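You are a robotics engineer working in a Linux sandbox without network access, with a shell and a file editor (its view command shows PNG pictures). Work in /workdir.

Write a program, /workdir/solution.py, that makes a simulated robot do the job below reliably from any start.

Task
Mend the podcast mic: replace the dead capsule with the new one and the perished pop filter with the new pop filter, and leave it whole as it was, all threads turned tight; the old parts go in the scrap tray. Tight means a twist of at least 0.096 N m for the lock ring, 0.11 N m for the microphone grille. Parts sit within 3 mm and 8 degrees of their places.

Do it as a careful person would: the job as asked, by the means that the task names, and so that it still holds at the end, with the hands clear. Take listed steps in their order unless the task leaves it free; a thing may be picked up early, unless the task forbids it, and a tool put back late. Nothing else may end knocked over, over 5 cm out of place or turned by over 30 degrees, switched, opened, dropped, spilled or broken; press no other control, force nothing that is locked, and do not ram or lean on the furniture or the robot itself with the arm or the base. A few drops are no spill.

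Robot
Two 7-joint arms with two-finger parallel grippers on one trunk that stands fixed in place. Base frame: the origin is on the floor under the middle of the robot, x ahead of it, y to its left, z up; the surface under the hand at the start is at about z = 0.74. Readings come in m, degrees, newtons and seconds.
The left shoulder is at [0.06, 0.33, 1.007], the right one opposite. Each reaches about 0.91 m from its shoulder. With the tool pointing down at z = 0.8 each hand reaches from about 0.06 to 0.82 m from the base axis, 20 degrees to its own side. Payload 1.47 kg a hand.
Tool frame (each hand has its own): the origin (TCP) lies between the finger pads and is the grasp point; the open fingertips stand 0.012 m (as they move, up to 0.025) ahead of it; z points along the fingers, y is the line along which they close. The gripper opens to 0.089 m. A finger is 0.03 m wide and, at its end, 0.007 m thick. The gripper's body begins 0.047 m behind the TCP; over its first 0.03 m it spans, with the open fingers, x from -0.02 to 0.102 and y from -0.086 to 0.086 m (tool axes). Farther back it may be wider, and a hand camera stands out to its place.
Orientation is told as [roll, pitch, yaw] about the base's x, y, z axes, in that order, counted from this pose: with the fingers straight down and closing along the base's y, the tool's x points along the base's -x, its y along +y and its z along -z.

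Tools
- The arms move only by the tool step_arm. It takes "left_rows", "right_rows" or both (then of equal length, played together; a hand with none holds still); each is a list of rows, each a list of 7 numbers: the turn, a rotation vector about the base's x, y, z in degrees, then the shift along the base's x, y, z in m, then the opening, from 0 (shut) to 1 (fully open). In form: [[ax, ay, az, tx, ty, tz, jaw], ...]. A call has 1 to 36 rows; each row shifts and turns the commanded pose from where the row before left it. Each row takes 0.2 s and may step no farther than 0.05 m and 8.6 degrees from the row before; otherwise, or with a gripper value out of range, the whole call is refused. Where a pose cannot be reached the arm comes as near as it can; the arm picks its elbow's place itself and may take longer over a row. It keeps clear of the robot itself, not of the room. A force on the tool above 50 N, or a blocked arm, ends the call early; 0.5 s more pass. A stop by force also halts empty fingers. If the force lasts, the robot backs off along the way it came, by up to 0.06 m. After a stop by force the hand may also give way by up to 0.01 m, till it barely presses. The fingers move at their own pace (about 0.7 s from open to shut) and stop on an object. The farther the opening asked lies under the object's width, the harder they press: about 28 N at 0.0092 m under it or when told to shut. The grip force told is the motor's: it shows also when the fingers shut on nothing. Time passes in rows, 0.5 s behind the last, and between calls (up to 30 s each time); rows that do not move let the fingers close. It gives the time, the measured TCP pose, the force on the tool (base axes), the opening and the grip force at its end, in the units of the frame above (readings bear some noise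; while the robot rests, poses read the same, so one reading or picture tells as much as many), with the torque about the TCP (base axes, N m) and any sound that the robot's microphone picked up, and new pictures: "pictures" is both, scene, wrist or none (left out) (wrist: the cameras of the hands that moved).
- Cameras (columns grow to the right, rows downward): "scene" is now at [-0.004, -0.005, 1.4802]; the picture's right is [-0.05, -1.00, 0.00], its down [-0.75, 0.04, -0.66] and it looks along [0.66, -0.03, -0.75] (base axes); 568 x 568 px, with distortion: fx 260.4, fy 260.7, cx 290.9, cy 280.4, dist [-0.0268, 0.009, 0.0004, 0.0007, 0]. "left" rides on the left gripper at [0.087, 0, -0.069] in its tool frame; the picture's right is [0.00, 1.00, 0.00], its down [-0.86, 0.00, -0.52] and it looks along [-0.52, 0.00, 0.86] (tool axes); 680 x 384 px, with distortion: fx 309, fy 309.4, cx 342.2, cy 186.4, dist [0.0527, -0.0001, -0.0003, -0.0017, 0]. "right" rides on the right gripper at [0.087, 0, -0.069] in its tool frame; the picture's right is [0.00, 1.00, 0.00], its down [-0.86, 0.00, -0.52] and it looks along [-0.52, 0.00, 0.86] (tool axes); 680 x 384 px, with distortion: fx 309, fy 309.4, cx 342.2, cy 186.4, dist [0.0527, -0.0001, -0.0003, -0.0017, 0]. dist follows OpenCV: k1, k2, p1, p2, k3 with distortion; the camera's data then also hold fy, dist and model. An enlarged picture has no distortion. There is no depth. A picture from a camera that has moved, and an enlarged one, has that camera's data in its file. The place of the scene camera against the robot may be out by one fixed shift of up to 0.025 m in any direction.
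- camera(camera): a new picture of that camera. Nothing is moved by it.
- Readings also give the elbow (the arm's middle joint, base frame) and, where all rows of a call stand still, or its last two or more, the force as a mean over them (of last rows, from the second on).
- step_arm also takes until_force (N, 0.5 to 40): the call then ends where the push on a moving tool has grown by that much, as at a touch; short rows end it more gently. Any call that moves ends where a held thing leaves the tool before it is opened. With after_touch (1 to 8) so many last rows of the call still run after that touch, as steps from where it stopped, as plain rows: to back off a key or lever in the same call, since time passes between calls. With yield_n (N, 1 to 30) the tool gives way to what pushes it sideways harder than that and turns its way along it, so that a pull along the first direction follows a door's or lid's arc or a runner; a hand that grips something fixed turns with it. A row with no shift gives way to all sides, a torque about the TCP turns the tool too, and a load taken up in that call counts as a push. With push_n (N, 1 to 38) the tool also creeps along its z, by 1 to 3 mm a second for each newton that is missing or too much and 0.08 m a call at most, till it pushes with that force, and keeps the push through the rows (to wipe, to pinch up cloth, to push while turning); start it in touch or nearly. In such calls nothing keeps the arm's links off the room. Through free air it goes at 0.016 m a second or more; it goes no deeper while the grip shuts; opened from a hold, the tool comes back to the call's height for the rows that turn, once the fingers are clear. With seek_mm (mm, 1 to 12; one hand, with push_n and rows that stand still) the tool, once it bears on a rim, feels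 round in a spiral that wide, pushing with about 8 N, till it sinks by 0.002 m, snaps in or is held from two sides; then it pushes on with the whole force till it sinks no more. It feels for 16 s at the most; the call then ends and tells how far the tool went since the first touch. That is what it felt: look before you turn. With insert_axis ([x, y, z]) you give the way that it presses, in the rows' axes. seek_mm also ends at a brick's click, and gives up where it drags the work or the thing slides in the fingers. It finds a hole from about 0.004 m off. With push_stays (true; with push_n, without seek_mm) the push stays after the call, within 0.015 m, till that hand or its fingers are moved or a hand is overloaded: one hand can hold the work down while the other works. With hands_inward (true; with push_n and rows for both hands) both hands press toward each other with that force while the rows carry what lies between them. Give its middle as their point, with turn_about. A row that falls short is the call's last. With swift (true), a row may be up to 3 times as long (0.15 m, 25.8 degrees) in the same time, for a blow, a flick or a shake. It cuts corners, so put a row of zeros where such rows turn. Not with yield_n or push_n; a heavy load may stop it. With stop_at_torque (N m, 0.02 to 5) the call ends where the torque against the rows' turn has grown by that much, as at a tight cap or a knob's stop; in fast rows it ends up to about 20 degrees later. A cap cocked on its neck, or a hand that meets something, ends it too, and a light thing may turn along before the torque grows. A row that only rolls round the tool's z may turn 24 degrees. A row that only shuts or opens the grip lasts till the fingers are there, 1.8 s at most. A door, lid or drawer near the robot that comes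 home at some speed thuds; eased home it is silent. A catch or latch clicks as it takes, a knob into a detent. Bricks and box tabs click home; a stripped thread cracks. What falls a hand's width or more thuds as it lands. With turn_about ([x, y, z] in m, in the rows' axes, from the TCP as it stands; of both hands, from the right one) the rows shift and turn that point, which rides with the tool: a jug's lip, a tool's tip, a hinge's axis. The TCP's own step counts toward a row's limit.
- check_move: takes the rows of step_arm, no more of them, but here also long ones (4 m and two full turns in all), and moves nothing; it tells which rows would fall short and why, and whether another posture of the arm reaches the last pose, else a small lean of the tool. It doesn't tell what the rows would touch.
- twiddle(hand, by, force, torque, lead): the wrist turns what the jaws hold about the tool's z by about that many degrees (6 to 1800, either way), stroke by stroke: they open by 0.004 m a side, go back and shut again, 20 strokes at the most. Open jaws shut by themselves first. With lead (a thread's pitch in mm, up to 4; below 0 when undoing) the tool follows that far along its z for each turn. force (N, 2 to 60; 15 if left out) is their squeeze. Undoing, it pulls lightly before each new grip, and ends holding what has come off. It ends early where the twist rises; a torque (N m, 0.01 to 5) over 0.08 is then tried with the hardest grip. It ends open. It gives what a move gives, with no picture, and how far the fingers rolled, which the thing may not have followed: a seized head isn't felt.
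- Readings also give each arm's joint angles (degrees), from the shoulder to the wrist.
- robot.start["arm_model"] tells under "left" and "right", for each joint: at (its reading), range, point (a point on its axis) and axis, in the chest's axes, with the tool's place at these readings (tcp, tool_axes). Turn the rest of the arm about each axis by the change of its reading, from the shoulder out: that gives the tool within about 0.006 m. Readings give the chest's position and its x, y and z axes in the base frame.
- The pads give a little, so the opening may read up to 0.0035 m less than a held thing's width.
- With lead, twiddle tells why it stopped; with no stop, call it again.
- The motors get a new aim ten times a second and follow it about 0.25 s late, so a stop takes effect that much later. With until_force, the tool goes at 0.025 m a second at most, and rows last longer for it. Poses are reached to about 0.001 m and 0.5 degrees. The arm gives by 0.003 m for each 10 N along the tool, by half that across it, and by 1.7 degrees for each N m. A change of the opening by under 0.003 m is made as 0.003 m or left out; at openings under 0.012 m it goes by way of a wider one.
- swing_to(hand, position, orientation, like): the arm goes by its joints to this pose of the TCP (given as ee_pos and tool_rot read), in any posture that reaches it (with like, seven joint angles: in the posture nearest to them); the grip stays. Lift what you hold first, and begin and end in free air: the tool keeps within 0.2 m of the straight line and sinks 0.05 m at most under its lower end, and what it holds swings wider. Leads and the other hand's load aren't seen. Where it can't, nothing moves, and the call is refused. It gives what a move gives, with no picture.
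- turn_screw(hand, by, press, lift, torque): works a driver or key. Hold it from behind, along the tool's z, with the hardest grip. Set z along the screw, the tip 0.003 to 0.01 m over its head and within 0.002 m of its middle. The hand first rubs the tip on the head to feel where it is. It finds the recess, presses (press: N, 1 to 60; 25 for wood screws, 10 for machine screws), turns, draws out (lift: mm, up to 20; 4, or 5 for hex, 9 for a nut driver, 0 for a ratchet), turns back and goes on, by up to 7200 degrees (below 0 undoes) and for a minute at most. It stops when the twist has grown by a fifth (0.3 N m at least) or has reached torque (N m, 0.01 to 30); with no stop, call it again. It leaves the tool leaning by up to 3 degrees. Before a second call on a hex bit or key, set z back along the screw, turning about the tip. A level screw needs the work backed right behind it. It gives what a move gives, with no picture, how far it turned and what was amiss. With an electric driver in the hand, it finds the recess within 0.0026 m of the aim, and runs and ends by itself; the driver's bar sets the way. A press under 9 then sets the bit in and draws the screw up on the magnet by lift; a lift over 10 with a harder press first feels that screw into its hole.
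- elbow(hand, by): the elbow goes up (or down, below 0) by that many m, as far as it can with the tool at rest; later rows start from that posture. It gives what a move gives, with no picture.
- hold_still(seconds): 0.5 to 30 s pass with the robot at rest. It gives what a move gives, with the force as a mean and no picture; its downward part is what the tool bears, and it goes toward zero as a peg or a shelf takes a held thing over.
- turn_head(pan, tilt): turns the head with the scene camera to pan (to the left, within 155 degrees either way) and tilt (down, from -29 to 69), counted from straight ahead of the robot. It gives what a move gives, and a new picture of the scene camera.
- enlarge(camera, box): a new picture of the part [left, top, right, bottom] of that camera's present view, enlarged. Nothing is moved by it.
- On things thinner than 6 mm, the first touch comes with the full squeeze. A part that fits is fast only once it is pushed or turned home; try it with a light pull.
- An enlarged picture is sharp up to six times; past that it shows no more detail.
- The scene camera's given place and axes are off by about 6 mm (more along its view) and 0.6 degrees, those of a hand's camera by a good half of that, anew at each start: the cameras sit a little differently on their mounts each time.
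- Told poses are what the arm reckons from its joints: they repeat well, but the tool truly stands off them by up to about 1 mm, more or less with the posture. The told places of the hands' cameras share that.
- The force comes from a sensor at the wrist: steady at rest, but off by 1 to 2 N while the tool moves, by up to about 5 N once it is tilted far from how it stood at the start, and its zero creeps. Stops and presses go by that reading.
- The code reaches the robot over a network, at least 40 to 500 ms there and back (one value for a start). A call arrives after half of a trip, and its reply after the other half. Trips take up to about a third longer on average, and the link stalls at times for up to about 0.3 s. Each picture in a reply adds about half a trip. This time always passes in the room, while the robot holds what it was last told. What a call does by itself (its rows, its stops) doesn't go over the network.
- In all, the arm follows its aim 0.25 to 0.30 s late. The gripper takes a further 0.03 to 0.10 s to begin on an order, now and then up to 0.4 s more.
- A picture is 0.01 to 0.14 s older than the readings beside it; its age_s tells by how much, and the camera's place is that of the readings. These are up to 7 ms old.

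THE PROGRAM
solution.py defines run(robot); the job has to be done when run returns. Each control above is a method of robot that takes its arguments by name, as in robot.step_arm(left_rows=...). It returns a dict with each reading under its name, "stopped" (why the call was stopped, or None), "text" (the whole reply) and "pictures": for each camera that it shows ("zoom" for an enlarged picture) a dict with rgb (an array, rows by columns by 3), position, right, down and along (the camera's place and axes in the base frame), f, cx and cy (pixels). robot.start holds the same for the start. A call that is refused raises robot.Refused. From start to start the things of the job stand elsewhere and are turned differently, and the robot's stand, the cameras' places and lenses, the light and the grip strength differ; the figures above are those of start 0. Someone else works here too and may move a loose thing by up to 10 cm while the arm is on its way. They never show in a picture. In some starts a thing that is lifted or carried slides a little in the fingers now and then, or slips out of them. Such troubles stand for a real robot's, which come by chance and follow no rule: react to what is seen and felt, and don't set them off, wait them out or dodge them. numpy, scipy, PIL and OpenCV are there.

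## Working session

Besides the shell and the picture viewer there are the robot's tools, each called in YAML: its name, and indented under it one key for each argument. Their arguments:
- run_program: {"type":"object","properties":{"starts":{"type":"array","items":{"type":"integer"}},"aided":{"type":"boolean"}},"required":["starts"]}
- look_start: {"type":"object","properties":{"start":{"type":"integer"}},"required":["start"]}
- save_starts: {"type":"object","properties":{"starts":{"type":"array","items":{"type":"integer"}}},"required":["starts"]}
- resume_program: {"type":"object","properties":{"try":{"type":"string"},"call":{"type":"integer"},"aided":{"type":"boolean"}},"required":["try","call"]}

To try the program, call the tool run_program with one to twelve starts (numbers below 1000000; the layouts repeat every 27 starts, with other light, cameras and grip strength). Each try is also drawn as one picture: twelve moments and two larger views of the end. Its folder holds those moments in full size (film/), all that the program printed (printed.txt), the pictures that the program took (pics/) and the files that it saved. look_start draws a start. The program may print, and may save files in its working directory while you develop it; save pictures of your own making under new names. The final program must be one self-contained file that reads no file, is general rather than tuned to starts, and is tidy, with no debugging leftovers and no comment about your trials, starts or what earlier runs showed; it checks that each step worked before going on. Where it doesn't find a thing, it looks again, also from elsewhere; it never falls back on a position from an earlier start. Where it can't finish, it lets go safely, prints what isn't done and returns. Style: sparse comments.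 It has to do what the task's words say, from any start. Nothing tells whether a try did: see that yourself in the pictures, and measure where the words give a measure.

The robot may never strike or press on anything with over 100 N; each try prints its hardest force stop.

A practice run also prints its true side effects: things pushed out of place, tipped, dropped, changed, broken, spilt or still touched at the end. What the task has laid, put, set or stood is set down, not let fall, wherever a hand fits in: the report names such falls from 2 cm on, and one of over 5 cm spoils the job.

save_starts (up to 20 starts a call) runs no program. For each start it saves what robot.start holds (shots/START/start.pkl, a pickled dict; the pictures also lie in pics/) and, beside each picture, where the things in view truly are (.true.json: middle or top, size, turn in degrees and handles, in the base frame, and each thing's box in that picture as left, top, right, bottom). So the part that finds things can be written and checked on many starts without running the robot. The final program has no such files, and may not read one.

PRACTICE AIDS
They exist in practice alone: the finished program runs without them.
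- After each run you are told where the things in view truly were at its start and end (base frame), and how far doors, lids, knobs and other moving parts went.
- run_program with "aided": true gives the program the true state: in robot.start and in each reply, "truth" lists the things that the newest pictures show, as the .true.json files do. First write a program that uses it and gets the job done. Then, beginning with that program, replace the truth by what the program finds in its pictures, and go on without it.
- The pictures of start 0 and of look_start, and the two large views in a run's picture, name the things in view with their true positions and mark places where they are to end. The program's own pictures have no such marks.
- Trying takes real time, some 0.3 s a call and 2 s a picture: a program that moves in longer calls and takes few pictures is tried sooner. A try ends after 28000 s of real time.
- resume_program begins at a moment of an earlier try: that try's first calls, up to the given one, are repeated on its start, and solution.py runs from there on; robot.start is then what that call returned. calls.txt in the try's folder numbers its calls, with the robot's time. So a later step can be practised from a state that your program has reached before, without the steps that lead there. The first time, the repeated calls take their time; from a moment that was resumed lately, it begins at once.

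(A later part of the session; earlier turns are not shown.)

```bash
cd /workdir/dev; ls; wc -l p*.py shapes.py
```

```text
bak1
bak2
bak3
build.sh
debug.py
debug2.py
debug3.py
drop.sh
dsheet.py
ed.py
exp.sh
exp_thread.py
f.sh
fake.py
last.py
lg.sh
lib.py
load.py
mk.sh
mk2.sh
odd.sh
off.py
p1_base.py
p2_vision.py
p3_hand.py
p4_job.py
proto.py
py.sh
res.py
shapes.py
sheet.py
   76 p1_base.py
  442 p2_vision.py
  223 p3_hand.py
  688 p4_job.py
  167 proto.py
   69 shapes.py
 1665 total
```

```bash
cd /workdir/dev; cat p4_job.py
```

```text
TIPPING_LEANS = {"upright": (0.0, 10.0, 20.0), "lying": (AHEAD,), "flipped": (BACK,)}


class Job:
    def __init__(self, robot):
        self.left, self.right = self.hands = [Hand(robot, side) for side in SHOULDER]
        self.parts = parts()
        (self.foam, self.grille, self.old_filter, self.cap, self.lock, self.damper,
         self.old_capsule, self.new_capsule, self.new_filter) = self.parts
        self.stack = list(self.parts[6::-1])
        self.mic = self.tray = self.worker = None
        self.free = np.zeros(GRID.shape[:2], bool)
        self.heading_for, self.failures = None, []

    # What stands where

    def on_mic(self, part):
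        return Body(part.shape, at(self.mic, part.seat))

    def mic_bodies(self, but=None):
        frame = [Body(shape, at(self.mic, z)) for shape, z in FRAME]
        return frame + [self.on_mic(part) for part in self.stack if part is not but]

    def bodies(self, but=None):
        return self.mic_bodies(but) + [part.body for part in self.parts if part.body and part is not but]

    def in_view(self, hand, but=None):
        return self.bodies(but) + ([hand.carried] if hand.load not in (None, but) else [])

    def note_table(self, hand, view):
        """Bring the map of the bare mat and the tray's place up to date."""
        hiding = self.in_view(hand)
        colours = view.sample(grid_at(TABLE), hiding) - hand.mat
        self.free = np.where(np.isnan(colours[..., 0]) | is_shade(colours), self.free, is_mat(colours))
        tray = tray_in(view, hand.mat, hiding)
        if tray and (self.tray is None or tray.outdates(self.tray)):
            self.tray = tray

    def room(self):
        """How far the mat is bare round each place, leaving out what only looks like it elsewhere."""
        room = ndimage.distance_transform_edt(self.free) * GRID_STEP
        patches, _ = ndimage.label(room > 0.01)
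        return room * (patches > 0) * np.isin(patches, patches[np.linalg.norm(GRID - self.mic, axis=-1) < 0.11])

    def from_edge(self, xy):
        """How far inside the outline of the mat."""
        sides = ConvexHull(np.vstack([GRID[self.room() > 0], self.mic + 0.06 * LEVEL[:, :2], self.mic])).equations
        return -(xy @ sides[:, :2].T + sides[:, 2]).max(-1)

    def look_round(self, hand, ahead):
        hand.opening, views = FULL_OPENING, []
        if hand.aim[2] < 0.99:
            hand.go(hand.within_reach(at(hand.aim, 1.0)))
        if abs(hand.yaw) > 80:
            hand.go(yaw=0)
        for y in (0.14, 0.38):
            hand.go([ahead, hand.sign * y, 1.03], yaw=0, lean=0, settle=1)
            views.append(hand.look())
        hand.mat, hand.resting = mat_colour(views), True
        return [(view, hand.mat) for view in views]

    def survey(self):
        """Find the mic by its windshield and stand, then the tray, the bare mat and the new parts."""
        for ahead in (0.40, 0.48, 0.32):
            seen = self.look_round(self.left, ahead) + self.look_round(self.right, ahead)
            stands = [view.locate(Body(STAND, at(xy, TABLE)), LEVEL, 0.06, count=4)
                      for view, mat in seen for score, xy in spots(view, mat, self.foam, 0.875)[:2] if score > 0.25]
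            stand, quality = max(stands, key=lambda fit: fit[1], default=(None, 0))
            if quality > 0.25:
                break
        else:
            raise Trouble("the mic is not in view")
        self.mic = stand.foot[:2]
        hiding = self.mic_bodies() + [self.on_mic(self.foam).shifted(0.015 * heading(a)) for a in range(0, 360, 90)]
        trays = [tray_in(view, mat, hiding) for view, mat in seen]
        self.tray = min(filter(None, trays), key=lambda tray: tray.doubt, default=None)
        self.free = np.any([is_mat(view.sample(grid_at(TABLE), hiding) - mat) for view, mat in seen], 0)
        for part in (self.new_capsule, self.new_filter):
            self.spot(self.right, part)

    def calibrate(self, hand):
        """Seen from three sides, the mic gives its own place and how the camera sits on the hand."""
        views, hand.correction = [], np.zeros(5)
        for turn in (0, 90, 180):
            self.travel(hand, hand.within_reach(at(self.mic, 0.955)), hand.yaw_at(self.mic, turn))
            views.append(hand.zoom(at(self.mic, 0.80), 0.1))
        feet = [view.locate(self.on_mic(self.foam), np.eye(3), 0.02, count=2)[0].foot for view in views]
        ways = np.vstack([np.hstack([LEVEL.T, -view.tool]) for view in views])
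        rough = np.linalg.lstsq(ways, np.concatenate(feet - UP * self.foam.seat), rcond=None)[0]
        bodies = [Body(STAND, at(rough, TABLE)), Body(FOAM, at(rough, self.foam.seat))]
        hand.correction, (stand, foam) = calibrate(views, bodies, np.r_[rough[2:], 0, 0])
        self.mic = stand.foot[:2]
        for view in views:
            view.correct(hand.correction)
            found, quality = view.fit(stand, LEVEL, others=self.mic_bodies()[1:])
            if quality < 0.55 or max(norm(self.mic - body.foot[:2]) for body in (found, foam)) > 0.002:
                raise Trouble("the mic is not where it was seen")

    def get_ready(self):
        self.survey()
        spare = {hand: hand.spare_reach(at(self.mic, 0.95)) for hand in self.hands}
        self.worker = self.right if spare[self.right] > min(0.04, spare[self.left]) else self.left
        for hand in sorted(self.hands, key=lambda hand: hand is self.worker):
            self.calibrate(hand)

    # Getting about

    def safe_height(self, hand):
        return max(body.foot[2] + body.shape.height for body in self.mic_bodies()) + 0.012 + hand.hang

    def travel(self, hand, goal, yaw, lean=0.0):
        """Go up, over the mic and down to the goal, the other hand being out of the way."""
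        for other in self.hands:
            if other is not hand:
                self.rest(other)
        self.heading_for = goal[:2], yaw
        self.fly(hand, goal, yaw, lean)

    def fly(self, hand, goal, yaw, lean=0.0):
        hand.resting = False
        if norm((goal - hand.aim)[:2]) > 0.02 or abs(yaw - hand.yaw) > 10 or lean != hand.lean:
            z = self.safe_height(hand) + 0.025 * (max(abs(lean), abs(hand.lean)) >= AHEAD)
            if hand.aim[2] < z - 0.003:
                hand.go(hand.within_reach(at(hand.aim, z), hand.yaw, hand.lean))
            if abs(hand.lean) >= AHEAD:
                hand.go(hand.within_reach(hand.aim), lean=0.0)
            if abs(yaw - hand.yaw) > 80 and not hand.lean and norm(goal - hand.aim) > 0.003:
                hand.go(yaw=yaw + np.clip(hand.azimuth(hand.aim) - hand.azimuth(goal), -60, 60))
            hand.raise_elbow()
            if abs(lean) >= AHEAD:
                hand.go(hand.within_reach(hand.within_reach(at(goal, z)), yaw, lean), yaw=yaw, lean=0.0)
            if goal[2] < z - 0.003:
                hand.go(hand.within_reach(at(goal, z), yaw, lean), yaw=yaw, lean=lean)
        if goal[2] < hand.low - 0.003:
            hand.go(hand.within_reach(at(goal, min(hand.low, hand.aim[2])), yaw, lean), yaw=yaw, lean=lean)
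            hand.go(goal, settle=1, until_force=6)
        else:
            hand.go(goal, yaw=yaw, lean=lean, settle=1)

    def rest(self, hand):
        if not hand.resting:
            self.fly(hand, np.array([0.40, hand.sign * 0.38, 1.03]), hand.sign * 15)
            hand.resting = True

    def go_over_mic(self):
        """Bring the working hand over the mic, and see exactly where that stands now."""
        hand = self.worker
        for _ in range(4):
            self.travel(hand, at(self.mic, max(0.925, self.safe_height(hand))), hand.yaw_at(self.mic))
            stand, *others = self.in_view(hand)
            found, quality = hand.zoom(stand.middle, 0.085).locate(stand, LEVEL, 0.006, others, count=1)
            if quality < 0.6:
                found, quality = hand.look().locate(stand, LEVEL, 0.11, count=6)
                self.mic = found.foot[:2] if quality > 0.2 else self.mic
                continue
            shift = found.foot[:2] - self.mic
            self.mic = self.mic + shift * (1 if norm(shift) > 0.0006 else 0.4)
            if norm(shift) < 0.004:
                return
        raise Trouble("the mic is not in view")

    def best_way(self, hand, part, ways):
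        """Of these ways, the easiest that keeps the hand clear of all else; or None."""
        others, rated = self.bodies(part)[bool(part.body and part.body.on_stand):], []
        for way in ways:
            turn = abs(way.yaw - hand.azimuth(way.tcp))
            wrist_straight = way.lean == BACK and abs(turn - 180) < 45
            if wrist_straight or hand.spare_reach(way.tcp + 0.05 * UP, way.yaw, way.lean) < -0.003:
                continue
            points = way.tcp + gripper_points(way.opening) @ tool_axes(way.yaw, way.lean).T
            room = min(body.distance(points) for body in others)
            room = min(room, np.maximum(abs(self.inside_tray(points[:, :2])) - 0.006, points[:, 2] - TRAY_RIM).min())
            if room > 0.002:
                off_mat = np.sum(~self.free[cells(points[points[:, 2] < BOARD + 0.015])])
                failures = sum(norm(xy - way.tcp[:2]) < 0.025 and abs(wrapped(2 * (yaw - way.yaw))) < 80
                               for xy, yaw in self.failures)
                effort = 2e-5 * abs(turn - 25) + 3e-4 * abs(way.lean) + 0.3 * abs(way.aside)
                rated.append((min(room, 0.01) - 0.004 * min(off_mat, 3) - 0.02 * failures - effort, way))
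        return max(rated, key=lambda way: way[0])[1] if rated else None

    def way_in(self, hand, part, body, leans, anyhow=False):
        """How the hand best gets at a part that rests there."""
        yaws = [hand.yaw_at(body.middle, turn) for turn in range(-10, 310, 20)]
        if body.posture == "lying":
            turns = range(0, 360, 90) if anyhow else [0]
            yaws = [hand.nearest_yaw(bearing(-body.axis) + turn, body.middle) for turn in turns]
        ways = []
        for yaw, lean, aside in product(yaws, leans, (0, -0.007, 0.007) if anyhow else [0]):
            opening = part.shape.height + 0.016 if part.surplus(body, yaw) else part.wide
            ways.append(Way(part.grip(body, yaw, lean, aside), yaw, lean, opening, aside))
        return self.best_way(hand, part, ways)

    def plan_pick(self, hand, part):
        """Which hand takes a part that this hand needs, and how; or None."""
        body = part.body
        takers = sorted(self.hands, key=lambda taker: -taker.spare_reach(body.middle))
        manners = (TIPPING_LEANS[body.posture], False), ((0.0,), True), ((10.0, 20.0, -30.0, -45.0), True)
        plans = [(((0.0,), False), hand)] * (body.posture == "upright") + list(product(manners, takers))
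        for manner, taker in plans:
            way = self.way_in(taker, part, body, *manner)
            if way:
                return taker, way
        return None

    def way_down(self, hand, cost, level):
        """The cheapest cell at which the hand can put its part down, and the way to do that."""
        part, lean = hand.load, hand.setting_lean
        for tried in range(70):
            cell = np.unravel_index(cost.argmin(), cost.shape)
            if np.isinf(cost[cell]):
                break
            ways = []
            for yaw in (hand.yaw_at(GRID[cell], turn) for turn in range(-10, 310, 20)):
                axes = tool_axes(yaw, lean)
                held = Body(part.shape, axes @ hand.held.foot, axes @ hand.held.axis)
                rests = at_rest(part.shape, GRID[cell], level, held.axis)
                if rests.posture == "upright" or self.way_in(hand, part, rests, TIPPING_LEANS[rests.posture]):
                    tcp = at(GRID[cell] - held.middle[:2], level - held.bottom)
                    ways.append(Way(tcp, yaw, lean, hand.release + 0.004))
            way = self.best_way(hand, part, ways)
            if way:
                return cell, way
            cost = np.where(np.linalg.norm(GRID - GRID[cell], axis=-1) < min(0.02, 0.005 + tried / 1000), np.inf, cost)
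        raise Trouble(f"there is no room for the {part.name}")

    def parking_costs(self, part, hands):
        """How poorly each place on the mat suits a part that these hands are to reach."""
        room, distance = self.room(), np.linalg.norm(GRID - self.mic, axis=-1)
        fits = (room > part.shape.radius + 0.015) & (distance > 0.105)
        spare = {hand: hand.spare_reach(grid_at(0.85)) for hand in self.hands}
        may_be_tall = ~self.free & (GRID[..., 0] > self.mic[0] + 0.09)
        headroom = ndimage.distance_transform_edt(~may_be_tall, (GRID_STEP, 2 * GRID_STEP))
        cost = distance + 6 * np.maximum(0, 0.1 - headroom)
        cost += 2.5 * np.maximum(0, 0.15 - self.from_edge(GRID)) + 2 * np.maximum(0, 0.06 - np.maximum(*spare.values()))
        cost += 6 * np.maximum(0, 0.14 - distance) + 3 * np.maximum(0, part.shape.radius + 0.045 - room)
        for other in self.parts:
            if other.body and other is not part:
                apart = np.linalg.norm(GRID - other.body.middle[:2], axis=-1) - other.shape.radius - part.shape.radius
                fits &= apart > 0.02
                cost += 5 * np.maximum(0, (0.1 if other.upset else 0.05) - apart)
        for xy, _ in self.failures:
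            cost += 0.1 * (np.linalg.norm(GRID - xy, axis=-1) < 0.03)
        for hand in hands:
            fits &= spare[hand] > 0.01
        return np.where(fits, cost, np.inf)

    def tray_costs(self):
        """How poorly each place suits as one in the tray, beside what is in it already."""
        tray, room = self.tray, self.inside_tray(GRID)
        cost = np.min([np.linalg.norm(GRID - tray.middle - end * tray.long_side, axis=-1) for end in (-0.024, 0.024)], 0)
        cost += 3 * np.maximum(0, 0.045 - room) + 5 * np.maximum(0, 0.005 - self.left.spare_reach(grid_at(0.84)))
        for other in (self.old_capsule, self.old_filter):
            if other.body:
                apart = np.linalg.norm(GRID - other.body.middle[:2], axis=-1)
                cost += 8 * np.maximum(0, 0.042 - apart)
                room = np.minimum(room, apart - 0.01)
        return np.where(room > 0.025, cost, np.inf)

    def inside_tray(self, xy):
        return self.tray.inside(xy) if self.tray else np.full(xy.shape[:-1], -np.inf)

    # Parts on the table

    def looks_like(self, hand, view, part, body):
        colours = view.colours_of(body, self.in_view(hand, part))
        if len(colours) < 6:
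            return False
        meshed = np.percentile(colours[:, 3], 90) > 0.16
        return (meshed or part is not self.grille) and same_hue(np.median(colours, 0), hand.mat, part.colour)

    def sight(self, hand, part, reach=0.012, known=True, between_fingers=False):
        """Look closely where a part is thought to rest; tells whether it does, and notes exactly how."""
        def fits(body, quality):
            lenient = part is self.grille or body.posture != "upright" and (part.soft or between_fingers)
            return quality > (0.45 if lenient else 0.6)
< truncated lines 277-343 >
...ted.axis < 0.985:
            return
        tcp = part.grip(part.body, yaw, lean, way.aside)
        if norm(tcp + 0.05 * UP - hand.aim) > 0.0025:
            self.travel(hand, tcp + 0.05 * UP, yaw, lean)
        blocked = hand.lower(tcp[2], 5, tcp) and hand.position[2] > tcp[2] + 0.003
        if blocked or not self.sight(hand, part, 0.004, between_fingers=True):
            raise Trouble(f"the fingers are not round the {part.name}")
        tcp = part.grip(part.body, yaw, lean, way.aside)
        if norm((tcp - hand.position)[:2]) > 0.0012:
            hand.go(tcp)
        self.close_on(hand, part, part.surplus(part.body, yaw))
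        across = hand.axes[:, 1]
        stood, part.body = part.body, None
        hand.take(part, stood.shifted(across * ((hand.position - stood.middle) @ across)))
        hand.go(hand.aim + 0.02 * UP, step=0.007)

    def inspect(self, hand):
        """See that the hand still has its part, and how far that has slid down; tells whether it hangs true."""
        if hand.carried.tilt > 3:
            return False
        part, reach = hand.load, 0.007 + hand.load.shape.height / 6
        expected = hand.carried.shifted(-reach / 2 * UP)
        view = hand.zoom(expected.middle, part.shape.height / 2 + 0.03)
        body, quality = view.locate(expected, [UP], reach, tilts=[hand.axes[:, 1]])
        if part.soft and not (quality > 0.4 and self.looks_like(hand, view, part, body)):
            hand.lose()
        if quality < 0.4:
            return False
        slid = body.middle[2] - hand.carried.middle[2]
        if abs(slid) > 0.0012:
            hand.take(part, hand.carried.shifted(slid * UP))
        return body.tilt < (8 if part.soft else 5)

    def set_down(self, hand, costs, level):
        """Put the part in the hand on the place of least cost, after a look at it."""
        part, cell, rated = hand.load, None, None
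        for _ in range(6):
            cost = costs()
            if cell and cost[cell] < rated + 0.04:
                break
            cell, way = self.way_down(hand, cost, level)
            tcp, yaw, lean = way.tcp, way.yaw, way.lean
            rated, looking = cost[cell], lean * (abs(lean) < AHEAD)
            self.travel(hand, hand.within_reach(at(tcp, self.safe_height(hand)), yaw, looking), yaw, looking)
            self.note_table(hand, hand.look())
        else:
            raise Trouble(f"no place stays free for the {part.name}")
        self.inspect(hand)
        if lean != hand.lean:
            self.fly(hand, at(tcp, hand.low), yaw, lean)
        else:
            hand.go(at(tcp, hand.low))
        z = level + hand.hang
        hand.lower(z - (0.004 if part.soft else 0.008), 3)
        if hand.position[2] > z + 0.012:
            raise Trouble(f"something is in the way of the {part.name}")
        part.body, release = at_rest(part.shape, hand.carried.middle, level, hand.carried.axis), hand.release
        part.upset, hand.load = bool(lean) or part.body.posture != "upright", None
        hand.jaws(release)
        hand.go(hand.aim + 0.05 * UP, settle=1)
        if lean:
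            self.fly(hand, at(part.body.middle, hand.low), yaw)
        if not self.sight(hand, part, 0.012 if part.upset else 0.006):
            self.find(hand, part)

    def park(self, hand, takers):
        part = hand.load
        self.set_down(hand, lambda: self.parking_costs(part, [hand, *takers]), TABLE)

    def fetch(self, hand, part):
        """Get a part into this hand; one that is tipped or hard to get at is first stood in a better place."""
        for _ in range(9):
            if hand.load is part:
                return
            if part.body is None:
                self.find(hand, part)
            plan = self.plan_pick(hand, part)
            if plan:
                taker, way = plan
                plain = taker is hand and part.body.posture == "upright" and not (way.lean or way.aside)
                self.pick(taker, part, way)
                if taker.load and not plain:
                    self.park(taker, [hand])
            elif not self.make_way(part):
                break
        part.body = None
        raise Trouble(f"the {part.name} is out of reach")

    def make_way(self, part):
        """Move the nearest other part away from this one; tells whether there was one to move."""
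        part.upset = True
        apart = {other: other.body.distance(part.body.skin()) for other in self.parts
                 if other.body and other is not part and self.inside_tray(other.body.middle[:2]) < 0}
        for other in sorted(apart, key=apart.get):
            plan = self.plan_pick(self.worker, other) if apart[other] < 0.07 else None
            if plan:
                taker, way = plan
                self.pick(taker, other, way)
                if taker.load:
                    self.park(taker, [self.worker])
                return True
        return False

    def scrap(self, part):
        if self.tray is None:
            self.rest(self.left)
            self.note_table(self.left, self.left.look())
        if self.tray is None:
            raise Trouble("the scrap tray is not in view")
        if part.body and self.inside_tray(part.body.middle[:2]) > 0.012:
            return
        self.fetch(self.left, part)
        self.set_down(self.left, self.tray_costs, TRAY_FLOOR)
        if self.inside_tray(part.body.middle[:2]) < 0.012:
            raise Trouble(f"the {part.name} is not in the tray")

    # Work on the mic

    def seen_on_mic(self, part, least=0.5):
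        """How far above its seat the part sits on the mic, or None if it is not there."""
        hand, body = self.worker, self.on_mic(part)
        view = hand.zoom(body.middle, max(0.035, 0.7 * part.shape.height))
        others, across = self.in_view(hand, part), hand.axes[:, 1]
        found, quality = view.locate(body.shifted(0.003 * UP), [UP], 0.008, others, also=[across])
        if quality < least or norm(found.foot[:2] - self.mic) > 0.003 or not self.looks_like(hand, view, part, found):
            return None
        return found.foot[2] - part.seat

    def trace(self, part):
        """Account for a part that has gone missing. One that was lost over the mic may be back on it."""
        if part.body or part in self.stack or any(hand.load is part for hand in self.hands):
            return
        over_mic = part.near is not None and norm(part.near - self.mic) < 0.04
        if over_mic:
            self.stack.append(part)
            self.go_over_mic()
            if self.seen_on_mic(part, 0.65) is not None:
                return
            self.stack.pop()
        try:
            self.find(self.worker, part)
        except Trouble:
            if not over_mic:
                raise
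            self.stack.append(part)

    def stroke_ends(self):
        return sorted(self.worker.yaw_at(self.mic, turn) for turn in (0, 305))

    def regrip(self, part, yaw):
        hand = self.worker
        hand.jaws(part.width + 0.011)
        hand.go(at(self.mic, hand.aim[2]), yaw=yaw)
        self.close_on(hand, part)

    def twist(self, part, degrees, **options):
        hand = self.worker
        return hand.move(at(self.mic, hand.aim[2] + part.pitch * degrees / 360), yaw=hand.yaw + degrees, **options)

    def unscrew(self, part):
        hand, (first, last) = self.worker, self.stroke_ends()
        for stroke, degrees in enumerate([20] * part.upset + [last - first] * 7):
            self.regrip(part, first)
            self.twist(part, degrees)
            if (stroke >= 3 or part.upset) and not hand.move(hand.aim + 0.006 * UP, step=0.003, until_force=5):
                return
        raise Trouble(f"the {part.name} does not come off its thread")

    def screw(self, part):
        """Run the thread down in strokes, then tighten by feel."""
        hand, (last, first), turned = self.worker, self.stroke_ends(), 0.0
        self.regrip(part, first)
        idle, seated = hand.read("moment")[2], False
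        while not seated:
            if turned > 1900:
                raise Trouble(f"the {part.name} does not take its thread")
            if hand.yaw - last < 10:
                self.regrip(part, first)
            before, fast = hand.yaw, turned < 950
            degrees = min(hand.yaw - last, 960 - turned if fast else 240)
            seated = self.twist(part, -degrees, roll=23.5 if fast else 8, stop_at_torque=0.25 if fast else 0.13)
            turned += before - hand.yaw
        if hand.yaw - last < 35:
            self.regrip(part, hand.yaw + 60)
        for _ in range(12):
            hand.move(yaw=hand.yaw - 3, settle=1)
            if hand.read("moment")[2] - idle > 0.24:
                return turned
        raise Trouble(f"the {part.name} is not tight")

    def loosen_filter(self):
        """It takes a hard squeeze to pull its rim free, but only a light grip leaves the cap inside it behind."""
        hand = self.worker
        idle, seated = hand.read("ft_force")[2], hand.position[2]
        hand.jaws(0.02, settle=3)
        for _ in range(4):
            hand.move(hand.aim + 0.002 * UP, step=0.001, settle=1)
            if hand.position[2] > seated + 0.0015 and idle - hand.read("ft_force")[2] < 3:
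                break
        hand.restart()

    def pull_off(self, part):
        hand = self.worker
        hand.opening = part.wide
        self.go_over_mic()
        if hand.lower(part.seat + part.hold, 6, self.mic):
            raise Trouble(f"something is in the way of the {part.name}")
        if part is self.old_filter:
            self.loosen_filter()
        if part.pitch:
            self.unscrew(part)
        else:
            self.close_on(hand, part)
        gripped = hand.position
        self.stack.remove(part)
        hand.take(part, Body(part.shape, gripped - part.hold * UP))
        guard = {} if part.soft else {"until_force": 8}
        if hand.move(at(self.mic, self.safe_height(hand) - 0.01), step=0.005, **guard):
            hand.move(gripped, step=0.003)
            self.stack.append(part)
            hand.load = None
            raise Trouble(f"the {part.name} is stuck")
        hand.go(at(self.mic, self.safe_height(hand) + 0.005), settle=1)
        self.inspect(hand)

    def take_off(self, part):
        hand, scrap = self.worker, part in (self.old_filter, self.old_capsule)
        self.trace(part)
        if part in self.stack:
            self.pull_off(part)
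        if hand.load and scrap and hand is self.left:
            self.scrap(part)
        elif hand.load:
            self.park(hand, self.hands if scrap else [])

    def insert(self, part):
        """Lower the part in the hand onto its seat, or onto the start of its thread."""
        hand = self.worker
        goal = at(self.mic, part.seat + 2.9 * part.pitch) + hand.position - hand.carried.foot
        hand.go(at(goal, hand.aim[2]))
        for _ in range(4):
            hand.lower(goal[2] - 0.002, 3 if part is self.new_filter else 6, step=0.002)
            caught = hand.position[2]
            if caught - goal[2] < (0.008 if part is self.foam else 0.0015):
                return
            if part.soft:
                continue
            hand.play([hand.row()] * 2, push_n=5, seek_mm=2.5)
            hand.restart()
            if hand.position[2] > caught - 0.0015:
                hand.move(at(goal, caught + 0.0015))
        raise Trouble(f"the {part.name} does not go onto the mic")

    def press_home(self, part):
        hand = self.worker
        hand.jaws(0.0)
        hand.lower(part.seat + part.shape.height + fingertip(0) - 0.001, 6, self.mic)
        hand.go(at(self.mic, self.safe_height(hand) + 0.01))
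        hand.jaws(part.wide, settle=1)

    def put_on(self, part):
        hand = self.worker
        self.trace(part)
        if part in self.stack:
            self.take_off(part)
        self.fetch(hand, part)
        self.go_over_mic()
        if not self.inspect(hand):
            raise Trouble(f"the {part.name} has shifted in the fingers")
        self.insert(part)
        self.stack.append(part)
        hand.load = None
        if part.pitch:
            self.screw(part)
        hand.jaws(part.wide)
        hand.go(at(self.mic, self.safe_height(hand) + 0.01), settle=1)
        high = self.seen_on_mic(part)
        if part is self.foam and high is not None and high > 0.0012:
            self.press_home(part)
            high = self.seen_on_mic(part)
        if high is None or abs(high) > 0.003:
            raise Trouble(f"the {part.name} does not sit right")

    # The whole job

    def recover(self):
        """Get both hands empty and clear after a step that went wrong."""
        for hand in self.hands:
            if hand.resting or self.worker is None:
                continue
            hand.restart()
            try:
                if hand.load:
                    self.inspect(hand)
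                    hand.go(hand.within_reach(at(hand.aim, self.safe_height(hand)), hand.yaw, hand.lean), step=0.01)
                    self.park(hand, self.hands)
            except Trouble as trouble:
                print(f"Trouble: {trouble}")
            if not hand.load:
                hand.jaws(min(FULL_OPENING, hand.gap + 0.012))
                hand.move(hand.within_reach(at(hand.aim, self.safe_height(hand)), hand.yaw, hand.lean), step=0.015)

    def attempt(self, step, *arguments):
        for tries_left in range(7, -1, -1):
            try:
                return step(*arguments)
            except Trouble as trouble:
                print(f"Trouble: {trouble}")
                self.failures += [self.heading_for] if self.heading_for else []
                self.recover()
                if not tries_left:
                    raise

    def finish(self):
        """Leave both hands empty and clear of the work."""
        for hand in self.hands:
            try:
                if hand.load:
                    z, hand.load = TABLE + hand.hang - 0.005, None
                    hand.lower(z, 4)
                    hand.jaws(min(FULL_OPENING, hand.gap + 0.012))
                self.rest(hand)
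            except Trouble as trouble:
                print(f"Trouble: {trouble}")

    def steps(self):
        off = self.parts[:7]
        on = self.new_capsule, self.damper, self.lock, self.cap, self.new_filter, self.grille, self.foam
        return ([("find the mic", self.get_ready)]
                + [(f"take off the {part.name}", self.take_off, part) for part in off]
                + [(f"scrap the {part.name}", self.scrap, part) for part in (self.old_capsule, self.old_filter)]
                + [(f"fit the {part.name}", self.put_on, part) for part in on])


def run(robot):
    job = Job(robot)
    steps = job.steps()
    try:
        while steps:
            job.attempt(*steps[0][1:])
            steps.pop(0)
        print("The mic is mended.")
    except Trouble:
        print("Not done: " + "; ".join(step[0] for step in steps))
    job.finish()
```

```bash
cd /workdir/dev; sed -n 272,348p p4_job.py
```

```text
    def sight(self, hand, part, reach=0.012, known=True, between_fingers=False):
        """Look closely where a part is thought to rest; tells whether it does, and notes exactly how."""
        def fits(body, quality):
            lenient = part is self.grille or body.posture != "upright" and (part.soft or between_fingers)
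            return quality > (0.45 if lenient else 0.6)

        view = hand.zoom(part.body.middle, max(part.shape.radius, part.shape.height / 2) + reach + 0.008)
        others = self.in_view(hand, part)
        found = view.locate(part.body, LEVEL, reach, others, tilts=part.body.swivel)
        body, quality = on_its_level(view, hand.mat, *found, others)
        if not between_fingers and (part.upset or not fits(body, quality)):
            body, quality = on_its_level(view, hand.mat, *view.recognise(part.body, reach, others), others)
            known = False
        if not known and view.evidence(body, others) + 10 * max(0, quality - 0.55) > 3:
            known = self.looks_like(hand, view, part, body)
        if not (known and fits(body, quality)):
            return False
        part.body, part.upset = body, part.upset or body.posture != "upright"
        return True

    def spot(self, hand, part):
        """Look for a part from where the hand is; tells whether it was found."""
        part.body = None
        view = hand.look()
        self.note_table(hand, view)
        hiding = self.in_view(hand)[part.upset:]  # a part that fell may lie on the stand, the first of these
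        found = spots(view, hand.mat, part, TABLE + part.shape.height / 2, hiding)
        found = [spot for spot in found if self.from_edge(spot[1]) > -0.015]
        if part.near is not None:
            found.sort(key=lambda spot: norm(spot[1] - part.near) - spot[0])
        for _, xy in found[:4]:
            part.body = Body(part.shape, at(xy, TABLE))
            ray = part.body.middle - view.eye
            raised = part.body.shifted(ray * (STAND_TOP - TABLE) / ray[2])
            if norm(raised.foot[:2] - self.mic) < STAND.radius:
                part.body = raised
            if self.sight(hand, part, 0.015, known=False):
                return True
        part.body = None
        return False

    def find(self, hand, part):
        """Search for a part that is not where it was last seen: from here, then from all over the table."""
        if part.body:
            part.near = part.body.middle[:2]
            if self.spot(hand, part):
                return
        lookouts = [self.mic + offset for offset in ((-0.08, -0.25), (-0.12, 0), (-0.08, 0.25), (0.03, -0.12))]
        for lookout in [part.near] * (part.near is not None) + lookouts:
            hand = self.left if lookout[1] > 0.1 else self.right if lookout[1] < -0.1 else hand
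            self.travel(hand, hand.within_reach(at(lookout, 1.0)), hand.yaw_at(lookout))
            if self.spot(hand, part):
                return
        raise Trouble(f"the {part.name} is not in view")

    def close_on(self, hand, part, surplus=0.0):
        width, squeeze = part.width + surplus, part.squeeze + surplus
        for settle in (0, 4, 4):
            if not hand.jaws(squeeze, settle * part.soft) and squeeze - 0.001 < hand.gap < width + 0.0015:
                break
        widest = 2 * part.shape.radius if part.body and part.body.posture != "upright" and not surplus else width
        if not width - 0.0045 < hand.gap < widest + 0.004:
            raise Trouble(f"the fingers did not get hold of the {part.name}")

    def pick(self, hand, part, way):
        """Take a part from the table, unless it turns out to rest elsewhere."""
        yaw, lean = way.yaw, way.lean
        hand.opening, expected = way.opening, part.body
        self.travel(hand, way.tcp + 0.05 * UP, yaw, lean)
        if not self.sight(hand, part):
            self.find(hand, part)
        if norm(part.body.middle - expected.middle) > 0.012 or part.body.axis @ expected.axis < 0.985:
            return
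        tcp = part.grip(part.body, yaw, lean, way.aside)
        if norm(tcp + 0.05 * UP - hand.aim) > 0.0025:
            self.travel(hand, tcp + 0.05 * UP, yaw, lean)
        blocked = hand.lower(tcp[2], 5, tcp) and hand.position[2] > tcp[2] + 0.003
```

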